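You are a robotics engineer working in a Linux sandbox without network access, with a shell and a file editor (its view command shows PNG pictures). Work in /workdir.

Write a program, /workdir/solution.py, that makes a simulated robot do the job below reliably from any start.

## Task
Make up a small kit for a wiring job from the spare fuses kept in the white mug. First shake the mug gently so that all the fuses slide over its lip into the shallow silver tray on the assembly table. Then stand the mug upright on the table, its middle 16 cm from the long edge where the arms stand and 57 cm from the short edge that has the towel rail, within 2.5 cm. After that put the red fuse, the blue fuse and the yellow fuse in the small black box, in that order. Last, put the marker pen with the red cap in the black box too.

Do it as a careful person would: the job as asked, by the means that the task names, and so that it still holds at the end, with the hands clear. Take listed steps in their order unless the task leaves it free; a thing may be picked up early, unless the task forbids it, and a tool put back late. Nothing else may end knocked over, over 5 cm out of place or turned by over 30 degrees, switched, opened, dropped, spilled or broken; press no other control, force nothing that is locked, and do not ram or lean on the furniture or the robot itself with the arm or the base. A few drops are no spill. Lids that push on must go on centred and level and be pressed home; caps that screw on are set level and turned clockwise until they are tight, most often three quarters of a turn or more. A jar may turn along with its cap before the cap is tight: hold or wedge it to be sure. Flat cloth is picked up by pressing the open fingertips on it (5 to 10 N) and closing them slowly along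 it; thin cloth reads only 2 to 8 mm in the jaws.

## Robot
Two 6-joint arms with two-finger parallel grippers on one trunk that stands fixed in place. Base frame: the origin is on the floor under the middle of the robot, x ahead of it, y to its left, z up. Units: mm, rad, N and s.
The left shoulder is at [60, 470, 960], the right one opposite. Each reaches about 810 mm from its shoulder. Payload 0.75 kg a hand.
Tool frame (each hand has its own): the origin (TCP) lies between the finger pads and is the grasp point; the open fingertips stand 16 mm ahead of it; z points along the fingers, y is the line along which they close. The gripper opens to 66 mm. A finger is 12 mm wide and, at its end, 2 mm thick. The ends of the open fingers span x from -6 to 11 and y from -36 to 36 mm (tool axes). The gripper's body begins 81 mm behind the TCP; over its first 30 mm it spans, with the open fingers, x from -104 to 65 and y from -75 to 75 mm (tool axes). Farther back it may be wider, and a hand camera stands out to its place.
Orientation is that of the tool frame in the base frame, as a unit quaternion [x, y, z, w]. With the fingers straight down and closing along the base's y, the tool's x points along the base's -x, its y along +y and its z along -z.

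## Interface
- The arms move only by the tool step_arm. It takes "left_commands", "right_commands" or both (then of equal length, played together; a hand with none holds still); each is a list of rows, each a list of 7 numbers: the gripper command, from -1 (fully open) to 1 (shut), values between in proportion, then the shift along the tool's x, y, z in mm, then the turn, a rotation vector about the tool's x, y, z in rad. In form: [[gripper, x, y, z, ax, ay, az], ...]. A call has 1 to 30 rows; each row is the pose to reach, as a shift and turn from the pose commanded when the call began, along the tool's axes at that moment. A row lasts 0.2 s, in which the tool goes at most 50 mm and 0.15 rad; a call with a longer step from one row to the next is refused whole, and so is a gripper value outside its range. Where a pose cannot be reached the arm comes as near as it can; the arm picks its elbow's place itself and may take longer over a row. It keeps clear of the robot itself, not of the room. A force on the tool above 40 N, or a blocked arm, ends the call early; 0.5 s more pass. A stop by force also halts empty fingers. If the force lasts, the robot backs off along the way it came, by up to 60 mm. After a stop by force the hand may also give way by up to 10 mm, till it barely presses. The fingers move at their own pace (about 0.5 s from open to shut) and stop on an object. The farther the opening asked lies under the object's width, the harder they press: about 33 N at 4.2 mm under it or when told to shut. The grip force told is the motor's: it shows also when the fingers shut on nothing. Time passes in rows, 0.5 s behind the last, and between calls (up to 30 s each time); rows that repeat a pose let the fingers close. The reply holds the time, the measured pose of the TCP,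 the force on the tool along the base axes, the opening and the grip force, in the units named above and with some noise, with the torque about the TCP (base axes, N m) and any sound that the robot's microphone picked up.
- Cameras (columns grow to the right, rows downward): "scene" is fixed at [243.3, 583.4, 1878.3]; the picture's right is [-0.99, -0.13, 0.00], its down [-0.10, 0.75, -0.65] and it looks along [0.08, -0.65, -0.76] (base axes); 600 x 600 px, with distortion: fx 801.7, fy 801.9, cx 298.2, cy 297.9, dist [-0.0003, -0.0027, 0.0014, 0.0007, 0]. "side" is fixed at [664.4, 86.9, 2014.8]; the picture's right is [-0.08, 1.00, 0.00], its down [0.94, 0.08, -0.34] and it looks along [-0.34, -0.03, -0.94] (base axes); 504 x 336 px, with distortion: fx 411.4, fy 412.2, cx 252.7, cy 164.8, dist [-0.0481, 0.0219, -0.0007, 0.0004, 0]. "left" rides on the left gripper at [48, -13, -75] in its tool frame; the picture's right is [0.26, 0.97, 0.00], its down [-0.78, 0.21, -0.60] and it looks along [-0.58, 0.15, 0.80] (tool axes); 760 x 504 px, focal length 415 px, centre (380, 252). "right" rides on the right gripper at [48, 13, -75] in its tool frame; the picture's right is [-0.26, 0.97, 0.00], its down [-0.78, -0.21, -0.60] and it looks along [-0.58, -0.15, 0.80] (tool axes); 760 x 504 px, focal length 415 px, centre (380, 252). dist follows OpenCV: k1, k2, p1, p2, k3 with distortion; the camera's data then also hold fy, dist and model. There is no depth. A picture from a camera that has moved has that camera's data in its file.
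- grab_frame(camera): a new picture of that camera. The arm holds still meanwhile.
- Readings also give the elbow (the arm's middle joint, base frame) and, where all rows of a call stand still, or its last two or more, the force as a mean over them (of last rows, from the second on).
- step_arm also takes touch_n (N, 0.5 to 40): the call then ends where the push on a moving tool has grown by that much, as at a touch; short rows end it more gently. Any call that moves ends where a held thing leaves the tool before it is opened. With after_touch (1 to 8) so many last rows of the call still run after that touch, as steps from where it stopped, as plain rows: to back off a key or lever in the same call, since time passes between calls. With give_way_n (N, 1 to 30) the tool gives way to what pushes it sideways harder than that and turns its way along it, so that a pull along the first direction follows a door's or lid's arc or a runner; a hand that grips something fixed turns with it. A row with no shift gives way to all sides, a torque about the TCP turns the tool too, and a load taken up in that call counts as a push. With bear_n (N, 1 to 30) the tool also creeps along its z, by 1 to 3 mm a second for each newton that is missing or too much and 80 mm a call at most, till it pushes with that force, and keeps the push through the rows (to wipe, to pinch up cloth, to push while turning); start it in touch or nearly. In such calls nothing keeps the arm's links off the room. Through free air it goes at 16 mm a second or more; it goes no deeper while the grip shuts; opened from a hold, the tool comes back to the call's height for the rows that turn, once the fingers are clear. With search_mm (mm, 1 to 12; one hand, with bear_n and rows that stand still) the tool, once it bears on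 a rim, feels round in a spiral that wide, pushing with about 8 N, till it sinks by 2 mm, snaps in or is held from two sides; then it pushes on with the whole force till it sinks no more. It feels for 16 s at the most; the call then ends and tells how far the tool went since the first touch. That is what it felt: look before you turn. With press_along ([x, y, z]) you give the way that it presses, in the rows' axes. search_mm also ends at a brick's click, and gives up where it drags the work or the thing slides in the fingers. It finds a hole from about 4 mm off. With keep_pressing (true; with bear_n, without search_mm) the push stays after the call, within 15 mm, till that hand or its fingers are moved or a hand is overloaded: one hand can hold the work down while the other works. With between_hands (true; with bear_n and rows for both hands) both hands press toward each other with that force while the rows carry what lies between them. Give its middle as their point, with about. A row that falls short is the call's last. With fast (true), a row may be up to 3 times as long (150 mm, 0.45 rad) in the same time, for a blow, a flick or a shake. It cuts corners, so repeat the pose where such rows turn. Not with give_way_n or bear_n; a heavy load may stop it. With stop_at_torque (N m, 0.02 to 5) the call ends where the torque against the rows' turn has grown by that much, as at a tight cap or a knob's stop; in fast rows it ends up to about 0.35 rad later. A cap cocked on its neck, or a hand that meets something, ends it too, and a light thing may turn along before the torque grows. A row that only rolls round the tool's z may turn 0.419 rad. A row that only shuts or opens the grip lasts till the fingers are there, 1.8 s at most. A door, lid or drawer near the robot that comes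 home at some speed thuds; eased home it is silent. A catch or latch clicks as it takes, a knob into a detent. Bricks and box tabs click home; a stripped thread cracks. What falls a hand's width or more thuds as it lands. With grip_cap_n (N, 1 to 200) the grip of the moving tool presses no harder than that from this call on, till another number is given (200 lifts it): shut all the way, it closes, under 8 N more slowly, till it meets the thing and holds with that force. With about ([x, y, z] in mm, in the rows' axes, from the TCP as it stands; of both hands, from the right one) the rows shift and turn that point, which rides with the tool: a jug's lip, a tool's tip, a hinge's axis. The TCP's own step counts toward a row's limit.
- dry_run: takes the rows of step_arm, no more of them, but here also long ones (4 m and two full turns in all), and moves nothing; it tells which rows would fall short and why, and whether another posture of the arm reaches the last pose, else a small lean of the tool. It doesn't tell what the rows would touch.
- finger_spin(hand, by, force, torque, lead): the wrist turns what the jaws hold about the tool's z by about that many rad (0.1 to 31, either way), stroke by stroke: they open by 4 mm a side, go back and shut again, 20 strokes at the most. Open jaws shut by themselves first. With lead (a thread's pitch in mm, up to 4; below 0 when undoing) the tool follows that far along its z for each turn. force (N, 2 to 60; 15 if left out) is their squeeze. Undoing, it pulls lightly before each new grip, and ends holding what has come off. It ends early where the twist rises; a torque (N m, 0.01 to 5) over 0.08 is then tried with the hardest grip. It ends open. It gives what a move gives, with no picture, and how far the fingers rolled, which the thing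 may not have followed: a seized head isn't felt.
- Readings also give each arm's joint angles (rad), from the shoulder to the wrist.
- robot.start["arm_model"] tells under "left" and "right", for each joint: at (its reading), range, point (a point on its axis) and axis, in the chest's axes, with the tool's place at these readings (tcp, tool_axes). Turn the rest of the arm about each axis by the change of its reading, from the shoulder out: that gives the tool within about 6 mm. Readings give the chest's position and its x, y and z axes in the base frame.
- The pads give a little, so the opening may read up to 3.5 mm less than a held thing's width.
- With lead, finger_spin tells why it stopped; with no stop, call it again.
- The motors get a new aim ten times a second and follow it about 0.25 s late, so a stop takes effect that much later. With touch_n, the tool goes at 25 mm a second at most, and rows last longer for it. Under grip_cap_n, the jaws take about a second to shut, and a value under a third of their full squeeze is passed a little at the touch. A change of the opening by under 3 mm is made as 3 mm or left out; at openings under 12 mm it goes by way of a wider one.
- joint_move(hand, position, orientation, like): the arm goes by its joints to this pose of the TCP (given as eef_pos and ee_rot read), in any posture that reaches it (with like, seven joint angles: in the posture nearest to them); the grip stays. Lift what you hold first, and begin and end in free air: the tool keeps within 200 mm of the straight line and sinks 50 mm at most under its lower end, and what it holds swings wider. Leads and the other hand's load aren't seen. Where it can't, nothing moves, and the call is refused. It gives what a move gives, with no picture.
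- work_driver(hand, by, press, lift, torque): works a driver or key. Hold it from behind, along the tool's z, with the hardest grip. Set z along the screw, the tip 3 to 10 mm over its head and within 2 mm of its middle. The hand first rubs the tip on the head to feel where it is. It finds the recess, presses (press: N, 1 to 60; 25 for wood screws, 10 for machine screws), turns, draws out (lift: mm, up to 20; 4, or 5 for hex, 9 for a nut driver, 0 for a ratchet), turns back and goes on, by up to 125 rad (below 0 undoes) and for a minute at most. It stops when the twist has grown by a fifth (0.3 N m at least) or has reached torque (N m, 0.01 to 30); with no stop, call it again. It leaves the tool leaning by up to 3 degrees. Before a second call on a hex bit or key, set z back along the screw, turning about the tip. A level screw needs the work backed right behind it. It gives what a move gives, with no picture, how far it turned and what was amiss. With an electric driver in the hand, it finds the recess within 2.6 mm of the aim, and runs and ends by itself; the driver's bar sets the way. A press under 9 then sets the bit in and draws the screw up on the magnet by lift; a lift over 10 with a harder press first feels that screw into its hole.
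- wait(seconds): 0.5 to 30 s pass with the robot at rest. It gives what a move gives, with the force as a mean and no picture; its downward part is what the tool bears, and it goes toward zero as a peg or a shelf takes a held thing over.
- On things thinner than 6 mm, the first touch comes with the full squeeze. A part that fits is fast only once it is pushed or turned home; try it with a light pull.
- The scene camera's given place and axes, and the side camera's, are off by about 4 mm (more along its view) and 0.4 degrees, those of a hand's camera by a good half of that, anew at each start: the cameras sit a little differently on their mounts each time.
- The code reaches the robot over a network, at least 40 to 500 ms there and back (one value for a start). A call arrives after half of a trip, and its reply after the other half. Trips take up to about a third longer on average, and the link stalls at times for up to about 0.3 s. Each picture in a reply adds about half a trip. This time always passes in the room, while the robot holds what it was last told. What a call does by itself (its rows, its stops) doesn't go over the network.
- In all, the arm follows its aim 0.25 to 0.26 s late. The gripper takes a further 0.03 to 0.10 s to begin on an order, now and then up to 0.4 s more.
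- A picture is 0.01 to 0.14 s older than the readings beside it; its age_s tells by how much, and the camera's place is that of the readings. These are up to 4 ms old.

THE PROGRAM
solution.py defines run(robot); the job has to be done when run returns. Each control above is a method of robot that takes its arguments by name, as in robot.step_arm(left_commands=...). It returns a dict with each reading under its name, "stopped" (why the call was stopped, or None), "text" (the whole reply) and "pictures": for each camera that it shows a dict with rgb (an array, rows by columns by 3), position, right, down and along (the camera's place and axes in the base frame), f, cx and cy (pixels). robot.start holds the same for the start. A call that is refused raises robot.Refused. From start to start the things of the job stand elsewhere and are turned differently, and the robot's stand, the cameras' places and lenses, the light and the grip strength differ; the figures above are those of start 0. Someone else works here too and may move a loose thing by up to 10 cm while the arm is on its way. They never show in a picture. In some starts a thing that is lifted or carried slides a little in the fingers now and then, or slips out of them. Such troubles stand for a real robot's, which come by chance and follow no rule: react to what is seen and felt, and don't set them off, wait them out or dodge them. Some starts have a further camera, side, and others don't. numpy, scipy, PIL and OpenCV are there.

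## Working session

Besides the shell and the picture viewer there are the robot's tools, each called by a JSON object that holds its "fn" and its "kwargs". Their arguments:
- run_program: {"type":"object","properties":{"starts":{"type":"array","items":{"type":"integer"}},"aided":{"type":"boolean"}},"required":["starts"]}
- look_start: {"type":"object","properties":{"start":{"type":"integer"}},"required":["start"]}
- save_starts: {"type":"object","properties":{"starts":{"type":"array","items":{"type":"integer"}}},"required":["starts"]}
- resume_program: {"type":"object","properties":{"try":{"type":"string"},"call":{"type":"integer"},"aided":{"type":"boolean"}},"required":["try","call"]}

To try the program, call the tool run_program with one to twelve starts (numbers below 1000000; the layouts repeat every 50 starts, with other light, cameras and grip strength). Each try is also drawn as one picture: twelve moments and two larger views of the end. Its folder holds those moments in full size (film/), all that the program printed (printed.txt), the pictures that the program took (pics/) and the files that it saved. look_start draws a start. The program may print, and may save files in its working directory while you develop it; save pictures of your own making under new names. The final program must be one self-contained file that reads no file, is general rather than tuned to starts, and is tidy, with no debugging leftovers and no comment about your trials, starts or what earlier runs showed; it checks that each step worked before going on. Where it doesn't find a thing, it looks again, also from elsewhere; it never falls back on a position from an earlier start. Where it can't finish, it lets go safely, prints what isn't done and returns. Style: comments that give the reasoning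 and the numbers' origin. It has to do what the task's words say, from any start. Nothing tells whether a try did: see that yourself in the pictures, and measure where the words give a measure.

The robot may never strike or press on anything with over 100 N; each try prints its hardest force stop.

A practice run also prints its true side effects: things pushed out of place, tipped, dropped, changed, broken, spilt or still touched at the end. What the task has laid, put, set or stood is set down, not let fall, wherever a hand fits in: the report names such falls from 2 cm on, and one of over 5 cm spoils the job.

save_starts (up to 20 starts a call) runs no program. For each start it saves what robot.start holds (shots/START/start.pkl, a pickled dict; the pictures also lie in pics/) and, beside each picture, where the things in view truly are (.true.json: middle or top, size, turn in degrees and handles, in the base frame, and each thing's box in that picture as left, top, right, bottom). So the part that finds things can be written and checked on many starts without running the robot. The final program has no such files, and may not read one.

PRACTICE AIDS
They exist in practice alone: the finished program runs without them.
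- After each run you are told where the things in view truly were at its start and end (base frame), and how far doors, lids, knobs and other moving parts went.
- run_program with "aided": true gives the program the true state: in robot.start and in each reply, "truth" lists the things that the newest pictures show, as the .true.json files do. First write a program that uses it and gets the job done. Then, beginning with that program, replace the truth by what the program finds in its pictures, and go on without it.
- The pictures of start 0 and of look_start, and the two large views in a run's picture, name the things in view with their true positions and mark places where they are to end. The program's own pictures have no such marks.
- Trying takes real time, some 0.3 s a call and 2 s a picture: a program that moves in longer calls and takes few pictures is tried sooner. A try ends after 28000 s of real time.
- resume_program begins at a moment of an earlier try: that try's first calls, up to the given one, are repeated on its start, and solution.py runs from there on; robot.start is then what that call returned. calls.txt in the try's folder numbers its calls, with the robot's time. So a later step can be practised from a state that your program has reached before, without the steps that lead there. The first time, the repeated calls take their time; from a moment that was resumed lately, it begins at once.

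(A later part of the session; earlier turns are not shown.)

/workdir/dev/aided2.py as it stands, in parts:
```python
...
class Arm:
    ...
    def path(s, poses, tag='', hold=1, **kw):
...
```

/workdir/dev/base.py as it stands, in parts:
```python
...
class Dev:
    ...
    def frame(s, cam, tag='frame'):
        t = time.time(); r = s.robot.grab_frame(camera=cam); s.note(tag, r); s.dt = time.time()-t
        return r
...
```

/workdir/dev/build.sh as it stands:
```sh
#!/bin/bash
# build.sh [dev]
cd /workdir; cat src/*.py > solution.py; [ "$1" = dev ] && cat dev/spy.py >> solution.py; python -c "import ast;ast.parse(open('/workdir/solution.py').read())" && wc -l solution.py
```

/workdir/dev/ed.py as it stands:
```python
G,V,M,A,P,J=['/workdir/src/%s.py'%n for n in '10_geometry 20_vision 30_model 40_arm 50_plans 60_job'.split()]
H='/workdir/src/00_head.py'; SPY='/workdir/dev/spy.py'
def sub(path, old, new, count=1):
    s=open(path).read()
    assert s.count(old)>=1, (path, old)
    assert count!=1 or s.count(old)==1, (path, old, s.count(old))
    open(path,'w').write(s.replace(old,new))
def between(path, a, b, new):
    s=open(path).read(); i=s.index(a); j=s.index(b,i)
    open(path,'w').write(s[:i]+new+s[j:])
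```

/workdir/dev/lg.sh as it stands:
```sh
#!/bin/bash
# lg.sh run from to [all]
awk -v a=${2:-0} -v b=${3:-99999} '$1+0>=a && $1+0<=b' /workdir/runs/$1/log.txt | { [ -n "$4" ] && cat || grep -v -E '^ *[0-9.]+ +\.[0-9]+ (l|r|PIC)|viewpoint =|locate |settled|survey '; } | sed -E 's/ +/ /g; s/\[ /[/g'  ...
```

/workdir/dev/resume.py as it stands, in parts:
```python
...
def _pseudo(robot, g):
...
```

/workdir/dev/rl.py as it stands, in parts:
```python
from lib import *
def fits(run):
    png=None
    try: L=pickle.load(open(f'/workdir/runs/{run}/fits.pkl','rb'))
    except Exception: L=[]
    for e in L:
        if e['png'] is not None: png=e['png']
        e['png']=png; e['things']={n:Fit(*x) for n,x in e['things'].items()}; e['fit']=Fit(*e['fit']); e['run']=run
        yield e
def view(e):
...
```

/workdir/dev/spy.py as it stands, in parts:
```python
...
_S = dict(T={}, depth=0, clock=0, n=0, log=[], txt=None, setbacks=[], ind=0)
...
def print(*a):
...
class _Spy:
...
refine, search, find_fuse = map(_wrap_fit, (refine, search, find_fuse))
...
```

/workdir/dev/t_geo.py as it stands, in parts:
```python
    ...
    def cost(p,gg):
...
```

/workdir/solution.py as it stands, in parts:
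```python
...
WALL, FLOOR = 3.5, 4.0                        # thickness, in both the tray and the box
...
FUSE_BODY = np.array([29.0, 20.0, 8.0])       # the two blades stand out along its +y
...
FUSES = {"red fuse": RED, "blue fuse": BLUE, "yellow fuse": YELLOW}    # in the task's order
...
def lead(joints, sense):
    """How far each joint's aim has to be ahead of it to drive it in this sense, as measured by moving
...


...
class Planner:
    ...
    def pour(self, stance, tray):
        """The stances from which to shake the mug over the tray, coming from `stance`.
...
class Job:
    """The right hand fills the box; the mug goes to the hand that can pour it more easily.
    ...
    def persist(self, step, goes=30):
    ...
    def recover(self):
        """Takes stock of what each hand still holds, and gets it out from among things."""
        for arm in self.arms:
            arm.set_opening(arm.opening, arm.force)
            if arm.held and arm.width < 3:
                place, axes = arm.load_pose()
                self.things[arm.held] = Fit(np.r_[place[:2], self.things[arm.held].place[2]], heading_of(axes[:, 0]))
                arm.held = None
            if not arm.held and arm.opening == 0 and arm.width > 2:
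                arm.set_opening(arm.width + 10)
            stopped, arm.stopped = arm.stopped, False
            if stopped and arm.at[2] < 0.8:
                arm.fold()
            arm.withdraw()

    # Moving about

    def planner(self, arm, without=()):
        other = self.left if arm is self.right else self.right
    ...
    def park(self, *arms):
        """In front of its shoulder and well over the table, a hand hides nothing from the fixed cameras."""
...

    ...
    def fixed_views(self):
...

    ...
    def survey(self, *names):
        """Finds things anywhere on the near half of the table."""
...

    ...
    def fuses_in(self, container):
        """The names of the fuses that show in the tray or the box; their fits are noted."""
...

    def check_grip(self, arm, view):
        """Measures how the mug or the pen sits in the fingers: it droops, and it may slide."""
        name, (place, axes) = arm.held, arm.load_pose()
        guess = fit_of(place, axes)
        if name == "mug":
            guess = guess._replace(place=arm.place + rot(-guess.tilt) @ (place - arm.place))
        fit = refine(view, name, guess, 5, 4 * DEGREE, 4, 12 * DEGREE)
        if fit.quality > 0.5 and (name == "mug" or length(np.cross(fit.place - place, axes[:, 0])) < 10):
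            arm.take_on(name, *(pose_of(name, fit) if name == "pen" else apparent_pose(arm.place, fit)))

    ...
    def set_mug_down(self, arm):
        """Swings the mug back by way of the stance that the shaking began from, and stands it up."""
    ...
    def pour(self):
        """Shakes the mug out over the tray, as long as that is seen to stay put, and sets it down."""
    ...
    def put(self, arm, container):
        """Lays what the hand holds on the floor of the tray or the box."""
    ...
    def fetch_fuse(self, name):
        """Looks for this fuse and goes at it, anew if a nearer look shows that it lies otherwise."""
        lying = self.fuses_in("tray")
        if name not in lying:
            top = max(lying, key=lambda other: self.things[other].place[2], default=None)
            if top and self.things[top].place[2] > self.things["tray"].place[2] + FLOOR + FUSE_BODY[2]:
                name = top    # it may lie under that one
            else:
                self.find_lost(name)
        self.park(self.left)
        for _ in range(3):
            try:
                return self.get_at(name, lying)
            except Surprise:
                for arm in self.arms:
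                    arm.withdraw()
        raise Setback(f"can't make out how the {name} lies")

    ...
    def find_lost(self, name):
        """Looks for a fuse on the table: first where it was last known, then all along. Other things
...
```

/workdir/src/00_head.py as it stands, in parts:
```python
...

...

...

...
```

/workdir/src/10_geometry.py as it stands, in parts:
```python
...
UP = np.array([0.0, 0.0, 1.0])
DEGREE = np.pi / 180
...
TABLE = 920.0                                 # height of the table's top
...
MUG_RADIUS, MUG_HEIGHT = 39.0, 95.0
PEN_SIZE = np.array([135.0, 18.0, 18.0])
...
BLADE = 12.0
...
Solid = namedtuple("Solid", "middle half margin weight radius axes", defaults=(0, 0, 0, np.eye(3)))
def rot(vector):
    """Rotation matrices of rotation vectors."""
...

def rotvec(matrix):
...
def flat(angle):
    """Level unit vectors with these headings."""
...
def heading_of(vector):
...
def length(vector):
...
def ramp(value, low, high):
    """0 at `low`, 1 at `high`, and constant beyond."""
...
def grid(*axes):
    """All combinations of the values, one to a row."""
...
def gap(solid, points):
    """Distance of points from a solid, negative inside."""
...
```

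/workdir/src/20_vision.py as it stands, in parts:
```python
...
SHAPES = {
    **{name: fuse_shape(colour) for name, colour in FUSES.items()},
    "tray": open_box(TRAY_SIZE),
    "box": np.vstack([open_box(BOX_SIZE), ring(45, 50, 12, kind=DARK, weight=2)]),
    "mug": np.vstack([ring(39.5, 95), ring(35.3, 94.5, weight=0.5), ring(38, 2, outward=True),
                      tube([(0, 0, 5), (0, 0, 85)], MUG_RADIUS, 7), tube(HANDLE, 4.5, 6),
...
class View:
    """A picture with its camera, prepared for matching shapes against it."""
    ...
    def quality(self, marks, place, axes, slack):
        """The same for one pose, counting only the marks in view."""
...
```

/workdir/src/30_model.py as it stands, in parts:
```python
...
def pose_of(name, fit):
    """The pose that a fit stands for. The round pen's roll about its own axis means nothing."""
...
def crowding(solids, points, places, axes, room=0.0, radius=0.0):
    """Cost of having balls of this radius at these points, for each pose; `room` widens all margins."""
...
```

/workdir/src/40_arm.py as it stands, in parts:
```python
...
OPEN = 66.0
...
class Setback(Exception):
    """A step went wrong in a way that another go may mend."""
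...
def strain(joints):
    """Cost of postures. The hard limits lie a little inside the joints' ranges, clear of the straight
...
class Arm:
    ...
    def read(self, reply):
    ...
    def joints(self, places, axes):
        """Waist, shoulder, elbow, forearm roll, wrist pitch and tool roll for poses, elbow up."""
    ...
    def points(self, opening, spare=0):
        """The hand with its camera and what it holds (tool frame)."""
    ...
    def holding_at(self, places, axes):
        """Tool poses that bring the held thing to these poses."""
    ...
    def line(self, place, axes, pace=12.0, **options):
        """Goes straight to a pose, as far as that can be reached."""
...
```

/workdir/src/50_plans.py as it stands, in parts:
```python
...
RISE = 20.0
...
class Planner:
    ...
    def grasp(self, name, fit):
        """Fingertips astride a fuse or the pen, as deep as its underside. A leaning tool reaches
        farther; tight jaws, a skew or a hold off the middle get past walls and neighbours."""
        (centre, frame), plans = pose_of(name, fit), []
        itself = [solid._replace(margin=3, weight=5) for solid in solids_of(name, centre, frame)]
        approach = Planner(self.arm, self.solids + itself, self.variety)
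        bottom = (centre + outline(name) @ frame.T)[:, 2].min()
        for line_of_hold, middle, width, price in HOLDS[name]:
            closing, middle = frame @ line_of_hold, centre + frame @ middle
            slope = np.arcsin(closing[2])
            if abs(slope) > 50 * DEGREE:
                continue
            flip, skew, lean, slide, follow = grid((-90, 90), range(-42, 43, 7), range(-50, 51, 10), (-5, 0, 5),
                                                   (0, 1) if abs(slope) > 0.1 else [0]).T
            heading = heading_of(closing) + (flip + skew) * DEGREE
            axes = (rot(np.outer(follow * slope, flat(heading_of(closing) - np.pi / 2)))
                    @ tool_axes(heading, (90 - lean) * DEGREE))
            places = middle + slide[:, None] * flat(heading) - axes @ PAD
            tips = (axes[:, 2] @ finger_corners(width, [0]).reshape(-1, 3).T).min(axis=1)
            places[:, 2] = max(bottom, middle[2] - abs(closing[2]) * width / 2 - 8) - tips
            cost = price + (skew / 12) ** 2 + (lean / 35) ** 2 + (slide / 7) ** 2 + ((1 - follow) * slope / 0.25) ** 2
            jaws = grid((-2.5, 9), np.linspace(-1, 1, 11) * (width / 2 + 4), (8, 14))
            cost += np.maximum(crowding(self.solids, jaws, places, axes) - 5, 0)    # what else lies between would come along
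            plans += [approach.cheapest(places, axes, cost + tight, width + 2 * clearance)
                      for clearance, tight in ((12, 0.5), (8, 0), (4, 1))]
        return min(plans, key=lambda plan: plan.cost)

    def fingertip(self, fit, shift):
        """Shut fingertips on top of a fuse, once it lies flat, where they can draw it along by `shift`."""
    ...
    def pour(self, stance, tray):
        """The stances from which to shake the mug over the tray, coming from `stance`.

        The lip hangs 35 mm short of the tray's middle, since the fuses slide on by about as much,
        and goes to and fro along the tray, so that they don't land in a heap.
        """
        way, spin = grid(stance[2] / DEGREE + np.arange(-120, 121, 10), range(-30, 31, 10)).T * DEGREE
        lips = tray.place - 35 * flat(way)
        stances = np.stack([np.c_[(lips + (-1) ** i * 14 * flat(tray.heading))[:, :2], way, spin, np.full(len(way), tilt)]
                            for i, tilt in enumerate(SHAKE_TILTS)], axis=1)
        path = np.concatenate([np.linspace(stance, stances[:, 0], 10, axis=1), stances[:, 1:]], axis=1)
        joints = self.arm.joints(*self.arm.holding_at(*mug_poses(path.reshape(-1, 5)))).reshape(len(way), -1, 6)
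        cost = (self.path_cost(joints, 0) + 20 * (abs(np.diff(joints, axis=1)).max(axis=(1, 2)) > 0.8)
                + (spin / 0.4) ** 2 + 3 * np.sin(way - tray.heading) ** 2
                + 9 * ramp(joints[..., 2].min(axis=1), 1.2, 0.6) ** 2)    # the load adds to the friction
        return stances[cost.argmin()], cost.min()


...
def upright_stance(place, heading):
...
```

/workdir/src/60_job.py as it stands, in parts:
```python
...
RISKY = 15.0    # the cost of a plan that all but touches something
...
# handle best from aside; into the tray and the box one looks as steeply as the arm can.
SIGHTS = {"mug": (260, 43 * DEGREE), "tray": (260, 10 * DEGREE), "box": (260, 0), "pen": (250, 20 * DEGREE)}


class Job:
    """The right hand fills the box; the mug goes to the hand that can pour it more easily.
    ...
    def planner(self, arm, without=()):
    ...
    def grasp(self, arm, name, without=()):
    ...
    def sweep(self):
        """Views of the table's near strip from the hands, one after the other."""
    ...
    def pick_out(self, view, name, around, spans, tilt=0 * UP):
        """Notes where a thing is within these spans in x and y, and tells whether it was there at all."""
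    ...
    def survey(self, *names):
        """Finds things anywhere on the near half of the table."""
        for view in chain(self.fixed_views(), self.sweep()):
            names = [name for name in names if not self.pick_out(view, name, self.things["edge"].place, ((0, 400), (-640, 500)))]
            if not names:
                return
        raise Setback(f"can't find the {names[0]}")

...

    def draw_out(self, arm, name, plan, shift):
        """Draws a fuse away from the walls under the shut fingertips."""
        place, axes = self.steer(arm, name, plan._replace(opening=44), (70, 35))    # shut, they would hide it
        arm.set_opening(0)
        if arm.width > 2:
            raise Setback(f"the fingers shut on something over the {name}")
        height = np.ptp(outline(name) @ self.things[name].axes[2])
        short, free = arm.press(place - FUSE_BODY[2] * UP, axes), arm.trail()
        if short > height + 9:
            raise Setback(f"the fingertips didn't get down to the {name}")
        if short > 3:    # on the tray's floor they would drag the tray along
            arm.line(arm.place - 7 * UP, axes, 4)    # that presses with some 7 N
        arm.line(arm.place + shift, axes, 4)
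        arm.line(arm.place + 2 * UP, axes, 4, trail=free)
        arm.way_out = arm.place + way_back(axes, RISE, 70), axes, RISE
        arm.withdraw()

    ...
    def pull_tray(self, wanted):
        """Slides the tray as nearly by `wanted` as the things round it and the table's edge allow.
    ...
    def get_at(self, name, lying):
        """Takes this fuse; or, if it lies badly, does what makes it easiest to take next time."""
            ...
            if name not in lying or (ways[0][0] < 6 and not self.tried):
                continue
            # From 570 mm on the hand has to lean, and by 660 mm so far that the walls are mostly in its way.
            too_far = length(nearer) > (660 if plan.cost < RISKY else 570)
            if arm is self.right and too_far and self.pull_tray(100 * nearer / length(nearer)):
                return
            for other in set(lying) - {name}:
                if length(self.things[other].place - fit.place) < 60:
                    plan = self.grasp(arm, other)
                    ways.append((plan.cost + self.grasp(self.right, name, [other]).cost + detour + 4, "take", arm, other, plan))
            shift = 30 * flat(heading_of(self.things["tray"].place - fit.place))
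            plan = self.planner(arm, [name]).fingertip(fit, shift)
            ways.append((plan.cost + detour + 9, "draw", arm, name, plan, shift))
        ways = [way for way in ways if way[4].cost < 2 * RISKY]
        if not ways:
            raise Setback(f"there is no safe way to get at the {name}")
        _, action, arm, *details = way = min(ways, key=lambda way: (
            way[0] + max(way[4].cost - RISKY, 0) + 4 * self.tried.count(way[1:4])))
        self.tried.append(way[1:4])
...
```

```bash
cd /workdir && cat > dev/t_miss.py <<'E'
import glob,re
n=0
for d in sorted(glob.glob('/workdir/runs/02[4-9]_start*')+glob.glob('/workdir/runs/0[3-9]*_start*')):
    if not glob.glob(d+'/log.txt'): continue
    L=open(d+'/log.txt').read().split('\n'); n+=1; inpour=False
    for i,l in enumerate(L):
        if re.search(r'^\s*[\d.]+\s+pour\s*$',l): inpour=True
        if 'stand_mug' in l: break
        if inpour and 'fuses_in =' in l and l.count('fuse ')<3:
            print(d.split('/')[-1],re.sub(r'\s+',' ',l),re.sub(r'\.0|\s+','',L[i+1])[14:])
print(n)
E
python dev/t_miss.py; python dev/t_land.py 'runs/03[2-5]_start*/log.txt' 2>&1 | tail -8; awk 'length>120' src/*.py | wc -l;  awk '{print length}' src/*.py | sort -n | tail -3
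```

```text
027_start29  154.8 fuses_in = red fuse blue fuse  [([445,-75,928],-35,180),([402,-37,936],-108,180),([401,-34,928],-104,180)]
027_start29  267.4 fuses_in = red fuse blue fuse  [([445,-75,928],-35,180),([402,-37,936],-108,180),([401,-34,928],-104,180)]
028_start48  120.4 fuses_in = red fuse yellow fuse  [([403,-27,936],-32,180),([412,-27,928],-106,180),([381,-11,928],-13,0)]
030_start60  193.5 fuses_in = red fuse yellow fuse  [([383,-94,928],-49,180),([492,16,934],40,90),([393,-32,928],128,180)]
030_start60  244.9 fuses_in = red fuse yellow fuse  [([383,-94,928],-49,180),([492,16,934],40,90),([393,-32,928],128,180)]
030_start60  354.7 fuses_in = red fuse yellow fuse  [([383,-94,928],-49,180),([492,16,934],40,90),([393,-32,928],128,180)]
034_start205  120.6 fuses_in = red fuse blue fuse  [([520,-118,936],105,180),([449,-29,928],-159,180),([513,-116,928],-92,0)]
034_start205  240.7 fuses_in = red fuse blue fuse  [([520,-118,936],105,180),([449,-29,928],-159,180),([513,-116,928],-92,0)]
110
0 0.35 4 mean along 2 sd 21, farthest 32; wall gap 22; raised 1.25
0.35 0.7 16 mean along -4 sd 12, farthest 19; wall gap 23; raised 1.06
0.7 1.01 27 mean along -2 sd 11, farthest 16; wall gap 22; raised 0.89
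21
132
137
139
```

```bash
cd /workdir && cat dev/resume.py dev/x2.py; sed -n 121,150p dev/spy.py; W=150 dev/lg.sh 030_start60 335 358 all | tail -22; grep -n "35[0-9]\.\|34[5-9]\." runs/030_start60/calls.txt | head
```

```text
# ---- resume helper
def _pseudo(robot, g):
    class P: arms = []
    _S['job'] = P
    r = robot.wait(seconds=0.5); st = dict(r); st['pictures'] = {}
    for c in ('scene', 'left', 'right'):
        x = robot.grab_frame(camera=c); st['pictures'][c] = x['pictures'][c]
        if 'truth' in x: _truth(x['truth']); st['truth'] = x['truth']
    st.setdefault('chest position', robot.start.get('chest position'))
    p = P(); p.start = st; p.Refused = robot.Refused; p.step_arm = robot.step_arm; p.grab_frame = robot.grab_frame
    return p
def _fuses(job):
    job.robot.grab_frame(camera='scene'); return [(o['centre'], o['yaw'], o['tilt']) for o in _S['T']['fuses']]
def run(robot):
    p = _pseudo(robot, 1); job = Job(_Spy(p)); job.right.opening = job.right.width
    for a in job.arms: a.aim = a.at + lead(a.at, np.zeros(6))
    try:
        job.right.line(job.right.place + 60 * UP, job.right.axes, 8)
        job.things["edge"] = max(map(find_long_edge, job.fixed_views()), key=lambda fit: fit.quality)
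        job.survey("mug", "tray", "box", "pen")
        for name in LOOSE:
            ok = job.persist(partial(job.box_up, name), 12); _bi.print(name, ok, _S['clock'], job.setbacks)
            if not ok: break
        job.persist(job.clear_away, goes=3)
    finally: _pk.dump(_S['log'], open('fits.pkl', 'wb'))
_init = Job.__init__
def _init2(s, robot): _init(s, robot); _S['job'] = s
Job.__init__ = _init2
_run = run
def run(robot):
    if 'truth' in robot.start: _truth(robot.start['truth'])
    t = _tm.process_time()
    try: _run(_Spy(robot))
    except Exception: _say(_tb.format_exc()); _bi.print(_tb.format_exc()[-400:])
    finally:
        _pk.dump(_S['log'], open('fits.pkl', 'wb'))
        m, c = _true_fit('mug'), _true_fit('corner')
        if m and c: print('RESULT mug axis', (m[0].place - c[0].place - [160, -570, 0])[:2], 'cpu %.0f' % (_tm.process_time() - t))
 338.5 .174 l 2 [403.1 71.4 979.2] F [-0. -2. 13.] w 9.7 33.0 J [29 190 78] 
 340.9 .175 l 9 [402.4 71.3 979. ] F [8. -14. -5.] w 9.7 33.1 J [29 191 78] 
 340.9 press = 7.6 | off [-0.5 -1.3 7.4]
 342.7 .176 l 6 [402.3 71.7 979.3] F [6. -8. -5.] w 10.3 5.7 J [29 191 78] 
 344.3 .177 l 4 [402. 71.7 979.2] F [6. -14. -4.] w 34.3 0.0 J [29 191 78] 
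 347.1 .178 l 11 [333.1 91. 1009.6] F [6. -15. -4.] w 34.3 0.1 J [12 202 92] 
 351.3 .179 l 18 [299.1 466.4 1163.1] F [-10. -2. -14.] w 34.3 0.0 J [-35 158 190] 
 351.3 fuses_in tray
 351.3 locate right tray
 351.3 viewpoint = Plan(2.0 at [356. -103.4 1080.3] h 66 p 90 open 66) 
 354.7 .180 r 13 [356.1 -105.7 1081.2] F [-12. -15. -8.] w 66.0 0.1 J [42 90 181] 
 354.7 .181 PIC right
 354.7 #50 search tray [394.8 -57.3 917.6] h 96 tilt [0.1 0.2] q 0.95 seen 0.72 ERR [1.8 0.7 -2.4] yaw -0.3 ttilt 0 0.4s
 354.7 #51 find_fuse red fuse [381.1 -97.5 926.9] h 311 tilt [1. -1.7] q 0.95 seen 0.84 ERR [2.7 0.5 -0.9] yaw 0.0 ttilt 180 2.7s
 354.7 find_fuse blue fuse None
 354.7 #52 find_fuse yellow fuse [400.8 -26.7 925.9] h 128 tilt [0.4 -0.1] q 0.90 seen 0.84 ERR [3.1 1.6 -2.1] yaw -0.2 ttilt 180 2.2s
 354.7 fuses_in = red fuse yellow fuse 
 354.7 TRUE fuses [([383.0, -94.0, 928.0], -49.0, 180), ([492.0, 16.0, 934.0], 40.0, 90), ([393.0, -32.0, 928.0], 128.0, 180)]
 354.7 pour = True 
 354.7 stand_mug 
 354.7 mug_shift 
 354.7 survey mug tray
178:178 347.1 s step_arm
179:179 351.3 s step_arm
180:180 354.7 s step_arm
181:181 354.8 s grab_frame
```

```bash
cd /workdir && python - <<'E'
import sys; sys.path.insert(0,'/workdir/dev')
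from ed import *
sub(J,"""        for arm in self.arms:
            if arm.held:
                self.set_mug_down(arm)
        if "shaken" in self.tried:
            self.park(self.left)
            # A fuse that still doesn't show after a second shaking isn't in the mug either.
            if len(self.fuses_in("tray")) == len(FUSES) or self.tried.count("shaken") > 1:
                return True
""","""        for arm in self.arms:
            if arm.held == "mug":
                self.set_mug_down(arm)
            elif arm.held:
                self.put(arm, "tray")
        if "shaken" in self.tried:
            self.park(self.left)
            lying = self.fuses_in("tray")
            missing, twice = [name for name in FUSES if name not in lying], self.tried.count("shaken") > 1
            # After a second shaking, one that doesn't show either lies under another or has bounced out.
            if not missing or (twice and self.topmost(lying)):
                return True
            if twice:
                self.fetch_fuse(missing[0])
                return False
""")
sub(J,"""        if name not in lying:
            top = max(lying, key=lambda other: self.things[other].place[2], default=None)
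            if top and self.things[top].place[2] > self.things["tray"].place[2] + FLOOR + FUSE_BODY[2]:
                name = top    # it may lie under that one
            else:
                self.find_lost(name)
""","""        if name not in lying:
            name = self.topmost(lying) or name
        if name not in lying:
            self.find_lost(name)
""")
sub(J,"""    def check_grip(self, arm, view):""","""    def topmost(self, lying):
        \"\"\"Which of these fuses in the tray lies so high that it may hide another, if any.\"\"\"
        raised = [name for name in lying if (self.things[name].place - self.things["tray"].place)[2] > FLOOR + FUSE_BODY[2]]
        return max(raised, key=lambda name: self.things[name].place[2], default=None)

    def check_grip(self, arm, view):""")
E
cat > dev/x3.py <<'E'
def run(robot):
    p = _pseudo(robot, 1); job = Job(_Spy(p)); job.right.opening = job.right.width; job.left.opening = job.left.width
    for a in job.arms: a.aim = a.at + lead(a.at, np.zeros(6))
    def step():
        if not job.tried: job.tried += ["shaken"] * 2
        return job.pour()
    try:
        job.things["edge"] = max(map(find_long_edge, job.fixed_views()), key=lambda fit: fit.quality)
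        job.survey("mug", "tray", "box", "pen")
        _bi.print(job.persist(step, 12), _S['clock'], job.setbacks)
        job.persist(job.clear_away, goes=3)
    finally: _pk.dump(_S['log'], open('fits.pkl', 'wb'))
E
cat src/*.py dev/spy.py dev/resume.py dev/x3.py > solution.py
```

```text
(no output)
```

{"fn": "resume_program", "kwargs": {"try": "030_start60", "call": 179, "aided": true}}

```text
start 60: the program ran to its end; ended at 444 s after 50 calls; force stops 0; side effects: none; picture: runs/036_start60/film.png
truly, at the start (base frame, mm): mug middle [412.0, 130.0, 967.0], turned -180.0 degrees; parts tray middle [452.0, -9.0, 935.0], turned 94.0 degrees; assembly table top [682.0, -223.0, 920.0], turned -90.0 degrees; fuse middle [432.0, 118.0, 931.0], turned -90.0 degrees; parts tray middle [441.0, -285.0, 947.0], turned 124.0 degrees; fuse middle [432.0, 145.0, 943.0], turned -98.0 degrees; marker pen middle [297.0, 14.0, 929.0], turned 86.0 degrees; radiator cap middle [570.0, 435.0, 935.0], turned -10.0 degrees; sponge middle [585.0, -400.0, 936.0]; cap tester pump handle middle [656.0, 520.0, 1063.0], turned to -0.0 degrees (shut 0.0, open 35.0); cap tester bleed button middle [634.0, 564.0, 941.0], slid to -0.0 (shut 0.0, open 6.0); fuel injector middle [575.0, -170.0, 995.0], turned -90.0 degrees
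truly, at the end (base frame, mm): mug middle [421.0, 113.0, 967.0], turned -112.0 degrees; parts tray middle [393.0, -57.0, 935.0], turned 96.0 degrees; assembly table top [682.0, -223.0, 920.0], turned -90.0 degrees; fuse middle [383.0, -93.0, 928.0], turned -49.0 degrees; parts tray middle [441.0, -285.0, 947.0], turned 124.0 degrees; fuse middle [366.0, -47.0, 938.0], turned -176.0 degrees; fuse middle [393.0, -31.0, 928.0], turned 128.0 degrees; marker pen middle [297.0, 14.0, 929.0], turned 86.0 degrees; radiator cap middle [570.0, 435.0, 935.0], turned -10.0 degrees; sponge middle [585.0, -400.0, 936.0]; cap tester pump handle middle [656.0, 520.0, 1063.0], turned to -0.0 degrees (shut 0.0, open 35.0); cap tester bleed button middle [634.0, 564.0, 941.0], slid to -0.0 (shut 0.0, open 6.0); fuel injector middle [575.0, -170.0, 995.0], turned -90.0 degrees
truly, parts that move: cap tester pump handle turns from 0 (shut) to 35 (open) degrees: -0 at the start, -0 to -0 on the way, -0 at the end; cap tester bleed button slides from 0 (shut) to 6 (open) mm: -0 at the start, -0 to -0 on the way, -0 at the end; ring filer crank turns from 0 (shut) to 360 (open) degrees: 0 at the start, 0 to 0 on the way, 0 at the end
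True 432.0 0
```

```bash
cd /workdir && grep -n '.\{121,\}' src/*.py; python -m pyflakes --version 2>/dev/null; python -m pylint --version 2>/dev/null | head -1
```

```text
src/10_geometry.py:74:    x, y, z = np.moveaxis(abs((points - np.float32(solid.middle)) @ np.float32(solid.axes)) - np.float32(solid.half), -1, 0)
src/10_geometry.py:84:        return np.array([(x, 8.5 * np.sin(a), 8.5 * np.cos(a)) for x in np.linspace(-67, 67, 12) for a in np.arange(6) * np.pi / 3])
src/10_geometry.py:89:    return np.vstack([grid((-1, 0, 1), (-1, 0, 1), (-1, 1)) * FUSE_BODY / 2, grid((-11.5, 0, 11.5), [10 + BLADE], (-4, 4))])
src/20_vision.py:68:    marks = [line(rim, 2.5, 3.9), line(rim, 2.5, 2.2, kind=colour, weight=0.6), line(rim, 2.5, 5.5, kind=-colour, weight=0.6)]
src/20_vision.py:165:            cv2.fillConvexPoly(self.colours[colour], whole if cv2.contourArea(whole) > 1.2 * cv2.contourArea(hull) else hull, 1)
src/20_vision.py:257:            doubt += np.maximum([gap(room, corners).max(axis=1) - 5, -height - 1, (height - FUSE_BODY[2]) / 3], 0).sum(axis=0)
src/30_model.py:19:    "mug": [Solid(UP * MUG_HEIGHT / 2, UP * MUG_HEIGHT / 2, 18, 30, MUG_RADIUS), Solid((58, 0, 48), (19, 7, 37), 18, 30)],
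src/40_arm.py:112:            rows = np.c_[np.full(len(part), 1 - 2 * self.opening / OPEN), (places - origin) @ frame, rotvec(frame.T @ axes)]
src/40_arm.py:137:        rows = np.r_[0, np.cumsum(np.max([shifts / pace, turns / min(pace / 120, 0.13), stretches / 0.09], axis=0) + 1e-6)]
src/40_arm.py:209:        return View({**picture, "position": picture["position"] - self.axes @ error}, (self.place, self.axes, self.width))
src/50_plans.py:41:            total = cost[few] + np.max([crowding(self.solids, points, stop[few], axes[few], room) for stop in stops], axis=0)
src/50_plans.py:93:            cost += np.maximum(crowding(self.solids, jaws, places, axes) - 5, 0)    # what else lies between would come along
src/50_plans.py:105:        cost = (lean / 35) ** 2 + (x / 10) ** 2 + (y / 7) ** 2 + 15 * ramp(lean, 38, 48)    # from 45 degrees they slide off
src/50_plans.py:106:        cost += crowding(self.solids, self.arm.points(0), places + shift, axes) + strain(self.arm.joints(places + shift + RISE * UP, axes))
src/50_plans.py:123:            places, axes = arm.holding_at(floor, rot(np.outer(fit.heading + turn * DEGREE, UP)) @ rot(np.outer(dip * DEGREE, [0, 1, 0])))
src/50_plans.py:154:        stances = np.stack([np.c_[(lips + (-1) ** i * 14 * flat(tray.heading))[:, :2], way, spin, np.full(len(way), tilt)]
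src/60_job.py:161:        tries = grid(*(np.arange(*span, 8) for span in spans), [TABLE + 9 * (name == "pen")], headings) + [*around[:2], 0, 0]
src/60_job.py:175:            names = [name for name in names if not self.pick_out(view, name, self.things["edge"].place, ((0, 400), (-640, 500)))]
src/60_job.py:207:        raised = [name for name in lying if (self.things[name].place - self.things["tray"].place)[2] > FLOOR + FUSE_BODY[2]]
src/60_job.py:266:        return cost + (planner.pour(upright_stance(mug.place + shift, mug.heading), self.things["tray"])[1] if to_pour else 0)
src/60_job.py:321:        (before, _), (now, _) = (one.quality(SHAPES["tray"], *pose_of("tray", self.things["tray"]), 1.5) for one in (first, view))
src/60_job.py:506:                    ways.append((plan.cost + self.grasp(self.right, name, [other]).cost + detour + 4, "take", arm, other, plan))
```

```bash
cd /workdir && python - <<'E'
import sys; sys.path.insert(0,'/workdir/dev')
from ed import *
sub(G,"""    x, y, z = np.moveaxis(abs((points - np.float32(solid.middle)) @ np.float32(solid.axes)) - np.float32(solid.half), -1, 0)
""","""    local = (points - np.float32(solid.middle)) @ np.float32(solid.axes)
    x, y, z = np.moveaxis(abs(local) - np.float32(solid.half), -1, 0)
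""")
sub(G,"""        return np.array([(x, 8.5 * np.sin(a), 8.5 * np.cos(a)) for x in np.linspace(-67, 67, 12) for a in np.arange(6) * np.pi / 3])
""","""        x, angle = grid(np.linspace(-67, 67, 12), np.arange(6) * np.pi / 3).T
        return np.c_[x, 8.5 * np.sin(angle), 8.5 * np.cos(angle)]
""")
sub(G,"""    return np.vstack([grid((-1, 0, 1), (-1, 0, 1), (-1, 1)) * FUSE_BODY / 2, grid((-11.5, 0, 11.5), [10 + BLADE], (-4, 4))])
""","""    return np.vstack([grid((-1, 0, 1), (-1, 0, 1), (-1, 1)) * FUSE_BODY / 2,
                      grid((-11.5, 0, 11.5), [10 + BLADE], (-4, 4))])
""")
sub(V,"""    marks = [line(rim, 2.5, 3.9), line(rim, 2.5, 2.2, kind=colour, weight=0.6), line(rim, 2.5, 5.5, kind=-colour, weight=0.6)]
""","""    marks = [line(rim, 2.5, 3.9), line(rim, 2.5, 2.2, kind=colour, weight=0.6),
             line(rim, 2.5, 5.5, kind=-colour, weight=0.6)]
""")
sub(V,"""            cv2.fillConvexPoly(self.colours[colour], whole if cv2.contourArea(whole) > 1.2 * cv2.contourArea(hull) else hull, 1)
""","""            lopsided = cv2.contourArea(whole) > 1.2 * cv2.contourArea(hull)
            cv2.fillConvexPoly(self.colours[colour], whole if lopsided else hull, 1)
""")
sub(V,"""            doubt += np.maximum([gap(room, corners).max(axis=1) - 5, -height - 1, (height - FUSE_BODY[2]) / 3], 0).sum(axis=0)
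""","""            outside = gap(room, corners).max(axis=1)
            doubt += np.maximum([outside - 5, -height - 1, (height - FUSE_BODY[2]) / 3], 0).sum(axis=0)
""")
sub(M,"""    "mug": [Solid(UP * MUG_HEIGHT / 2, UP * MUG_HEIGHT / 2, 18, 30, MUG_RADIUS), Solid((58, 0, 48), (19, 7, 37), 18, 30)],
""","""    "mug": [Solid(UP * MUG_HEIGHT / 2, UP * MUG_HEIGHT / 2, 18, 30, MUG_RADIUS),
            Solid((58, 0, 48), (19, 7, 37), 18, 30)],
""")
sub(A,"""            rows = np.c_[np.full(len(part), 1 - 2 * self.opening / OPEN), (places - origin) @ frame, rotvec(frame.T @ axes)]
""","""            grip = np.full(len(part), 1 - 2 * self.opening / OPEN)
            rows = np.c_[grip, (places - origin) @ frame, rotvec(frame.T @ axes)]
""")
sub(A,"""        rows = np.r_[0, np.cumsum(np.max([shifts / pace, turns / min(pace / 120, 0.13), stretches / 0.09], axis=0) + 1e-6)]
""","""        needed = np.max([shifts / pace, turns / min(pace / 120, 0.13), stretches / 0.09], axis=0)    # limit: 0.15 rad
        rows = np.r_[0, np.cumsum(needed + 1e-6)]
""")
sub(A,"""        return View({**picture, "position": picture["position"] - self.axes @ error}, (self.place, self.axes, self.width))
""","""        picture = {**picture, "position": picture["position"] - self.axes @ error}
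        return View(picture, (self.place, self.axes, self.width))
""")
sub(P,"""            total = cost[few] + np.max([crowding(self.solids, points, stop[few], axes[few], room) for stop in stops], axis=0)
""","""            crowded = [crowding(self.solids, points, stop[few], axes[few], room) for stop in stops]
            total = cost[few] + np.max(crowded, axis=0)
""")
sub(P,"""            jaws = grid((-2.5, 9), np.linspace(-1, 1, 11) * (width / 2 + 4), (8, 14))
            cost += np.maximum(crowding(self.solids, jaws, places, axes) - 5, 0)    # what else lies between would come along
""","""            # Whatever else lies between the jaws would come along.
            jaws = grid((-2.5, 9), np.linspace(-1, 1, 11) * (width / 2 + 4), (8, 14))
            cost += np.maximum(crowding(self.solids, jaws, places, axes) - 5, 0)
""")
sub(P,"""        cost = (lean / 35) ** 2 + (x / 10) ** 2 + (y / 7) ** 2 + 15 * ramp(lean, 38, 48)    # from 45 degrees they slide off
        cost += crowding(self.solids, self.arm.points(0), places + shift, axes) + strain(self.arm.joints(places + shift + RISE * UP, axes))
""","""        cost = (lean / 35) ** 2 + (x / 10) ** 2 + (y / 7) ** 2
        cost += 15 * ramp(lean, 38, 48)    # from 45 degrees on they slide off
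        cost += crowding(self.solids, self.arm.points(0), places + shift, axes)
        cost += strain(self.arm.joints(places + shift + RISE * UP, axes))
""")
sub(P,"""            places, axes = arm.holding_at(floor, rot(np.outer(fit.heading + turn * DEGREE, UP)) @ rot(np.outer(dip * DEGREE, [0, 1, 0])))
""","""            lying = rot(np.outer(fit.heading + turn * DEGREE, UP)) @ rot(np.outer(dip * DEGREE, [0, 1, 0]))
            places, axes = arm.holding_at(floor, lying)
""")
sub(P,"""        lips = tray.place - 35 * flat(way)
        stances = np.stack([np.c_[(lips + (-1) ** i * 14 * flat(tray.heading))[:, :2], way, spin, np.full(len(way), tilt)]
""","""        lips, sway = (tray.place - 35 * flat(way))[:, :2], 14 * flat(tray.heading)[:2]
        stances = np.stack([np.c_[lips + (-1) ** i * sway, way, spin, np.full(len(way), tilt)]
""")
sub(J,"""        tries = grid(*(np.arange(*span, 8) for span in spans), [TABLE + 9 * (name == "pen")], headings) + [*around[:2], 0, 0]
""","""        height = TABLE + PEN_SIZE[2] / 2 if name == "pen" else TABLE
        tries = grid(*(np.arange(*span, 8) for span in spans), [height], headings) + [*around[:2], 0, 0]
""")
sub(J,"""        for view in chain(self.fixed_views(), self.sweep()):
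            names = [name for name in names if not self.pick_out(view, name, self.things["edge"].place, ((0, 400), (-640, 500)))]
""","""        spans = (0, 400), (-640, 500)    # from the long edge in front of the robot, as far as a hand reaches
        for view in chain(self.fixed_views(), self.sweep()):
            names = [name for name in names if not self.pick_out(view, name, self.things["edge"].place, spans)]
""")
sub(J,"""        raised = [name for name in lying if (self.things[name].place - self.things["tray"].place)[2] > FLOOR + FUSE_BODY[2]]
        return max(raised, key=lambda name: self.things[name].place[2], default=None)
""","""        heights = {name: self.things[name].place[2] - self.things["tray"].place[2] - FLOOR for name in lying}
        return max((name for name in lying if heights[name] > FUSE_BODY[2]), key=heights.get, default=None)
""")
sub(J,"""        return cost + (planner.pour(upright_stance(mug.place + shift, mug.heading), self.things["tray"])[1] if to_pour else 0)
""","""        if to_pour:
            cost += planner.pour(upright_stance(mug.place + shift, mug.heading), self.things["tray"])[1]
        return cost
""")
sub(J,"""        (before, _), (now, _) = (one.quality(SHAPES["tray"], *pose_of("tray", self.things["tray"]), 1.5) for one in (first, view))
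        return before - now < 0.22
""","""        pose = pose_of("tray", self.things["tray"])
        before, now = (one.quality(SHAPES["tray"], *pose, 1.5)[0] for one in (first, view))
        return before - now < 0.22    # halfway from a true fit down to a chance one
""")
sub(J,"""                    plan = self.grasp(arm, other)
                    ways.append((plan.cost + self.grasp(self.right, name, [other]).cost + detour + 4, "take", arm, other, plan))
""","""                    plan, then = self.grasp(arm, other), self.grasp(self.right, name, [other])
                    ways.append((plan.cost + then.cost + detour + 4, "take", arm, other, plan))
""")
E
grep -n '.\{121,\}' src/*.py; sed -n '/def get_at/,/def find_lost/p' src/60_job.py
```

```text
    def get_at(self, name, lying):
        """Takes this fuse; or, if it lies badly, does what makes it easiest to take next time."""
        fit, ways = self.things[name], []
        covered = [other for other in lying if 3 < (self.things[other].place - fit.place)[2]
                   and length((self.things[other].place - fit.place)[:2]) < 25]
        nearer = (self.right.shoulder - fit.place) * (1, 1, 0)
        for arm, detour in ((self.right, 0), (self.left, 6)):
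            plan = self.grasp(arm, name)
            ways.append((plan.cost + detour + 10 * len(covered), "take", arm, name, plan))
            if name not in lying or (ways[0][0] < 6 and not self.tried):
                continue
            # From 570 mm on the hand has to lean, and by 660 mm so far that the walls are mostly in its way.
            too_far = length(nearer) > (660 if plan.cost < RISKY else 570)
            if arm is self.right and too_far and self.pull_tray(100 * nearer / length(nearer)):
                return
            for other in set(lying) - {name}:
                if length(self.things[other].place - fit.place) < 60:
                    plan, then = self.grasp(arm, other), self.grasp(self.right, name, [other])
                    ways.append((plan.cost + then.cost + detour + 4, "take", arm, other, plan))
            shift = 30 * flat(heading_of(self.things["tray"].place - fit.place))
            plan = self.planner(arm, [name]).fingertip(fit, shift)
            ways.append((plan.cost + detour + 9, "draw", arm, name, plan, shift))
        ways = [way for way in ways if way[4].cost < 2 * RISKY]
        if not ways:
            raise Setback(f"there is no safe way to get at the {name}")
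        _, action, arm, *details = way = min(ways, key=lambda way: (
            way[0] + max(way[4].cost - RISKY, 0) + 4 * self.tried.count(way[1:4])))
        self.tried.append(way[1:4])
        self.park(*(other for other in self.arms if other is not arm))
        (self.take if action == "take" else self.draw_out)(arm, *details)

    def find_lost(self, name):
```

```bash
cd /workdir && python - <<'E'
import sys; sys.path.insert(0,'/workdir/dev')
from ed import *
s=open(J).read()
a=s.index("    def get_at(self, name, lying):"); b=s.index("    def find_lost(self, name):")
s=s[:a]+'''    def get_at(self, name, lying):
        """Takes this fuse; or, if it lies badly, does what makes it easiest to take next time.

        Each detour is priced by the handling that it adds: 4 to lay a neighbour aside, 6 for the left
        hand to pass a fuse on by way of the tray, and 9 to draw it clear, which is the least sure.
        """
        fit, ways = self.things[name], []
        offsets = {other: self.things[other].place - fit.place for other in lying if other != name}
        covered = sum(offset[2] > 3 and length(offset[:2]) < 25 for offset in offsets.values())
        nearer = (self.right.shoulder - fit.place) * (1, 1, 0)
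        for arm, detour in ((self.right, 0), (self.left, 6)):
            plan = self.grasp(arm, name)
            ways.append(Way(plan.cost + detour + 10 * covered, self.take, arm, name, plan))
            if name not in lying or (ways[0].cost < 6 and not self.tried):
                continue
            # From 570 mm on the hand has to lean, and by 660 mm so far that the walls are mostly in its way.
            too_far = length(nearer) > (660 if plan.cost < RISKY else 570)
            if arm is self.right and too_far and self.pull_tray(100 * nearer / length(nearer)):
                return
            for other in (other for other, offset in offsets.items() if length(offset) < 60):
                plan, then = self.grasp(arm, other), self.grasp(self.right, name, [other])
                ways.append(Way(plan.cost + then.cost + detour + 4, self.take, arm, other, plan))
            plan = self.planner(arm, [name]).fingertip(fit, self.inward(name))
            ways.append(Way(plan.cost + detour + 9, self.draw_out, arm, name, plan))

        def price(way):
            """A knock is worse than a detour, and what has been tried in vain is less promising."""
            return way.cost + max(way.plan.cost - RISKY, 0) + 4 * self.tried.count((way.action, way.arm, way.name))

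        best = min((way for way in ways if way.plan.cost < 2 * RISKY), key=price, default=None)
        if not best:
            raise Setback(f"there is no safe way to get at the {name}")
        self.tried.append((best.action, best.arm, best.name))
        self.park(*(arm for arm in self.arms if arm is not best.arm))
        best.action(best.arm, best.name, best.plan)

'''+s[b:]
open(J,'w').write(s)
sub(J,'''    def draw_out(self, arm, name, plan, shift):
        """Draws a fuse away from the walls under the shut fingertips."""
''','''    def inward(self, name):
        """A shift of a fuse by its own length toward the tray's middle."""
        return 30 * flat(heading_of(self.things["tray"].place - self.things[name].place))

    def draw_out(self, arm, name, plan):
        """Draws a fuse away from the walls under the shut fingertips."""
        shift = self.inward(name)
''')
sub(J,'''SIGHTS = {"mug": (260, 43 * DEGREE), "tray": (260, 10 * DEGREE), "box": (260, 0), "pen": (250, 20 * DEGREE)}
''','''SIGHTS = {"mug": (260, 43 * DEGREE), "tray": (260, 10 * DEGREE), "box": (260, 0), "pen": (250, 20 * DEGREE)}
# Something that a hand can do to a fuse, and the cost of getting at the wanted one that way.
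Way = namedtuple("Way", "cost action arm name plan")
''')
E
dev/build.sh dev; grep -n '.\{121,\}' src/*.py; grep -n "#" src/*.py | grep -i -E "trial|start |run|tried|earlier|seen|test" | head -20
```

```text
1677 solution.py
src/60_job.py:26:        self.things = {}           # the latest fit of everything that has been seen
src/60_job.py:28:        self.tried = []            # what that step has tried so far
src/60_job.py:107:            if fit.seen < 0.2 and doubt < 1 and not moved:    # the fingers hide it by now
src/60_job.py:353:            if self.tried.count("alarm") < 3 and not self.tray_stays(arm, first):    # three in a row are false
src/60_job.py:561:            self.tried.append("again")    # it came along with an earlier one, so it goes in once more, in its turn
```

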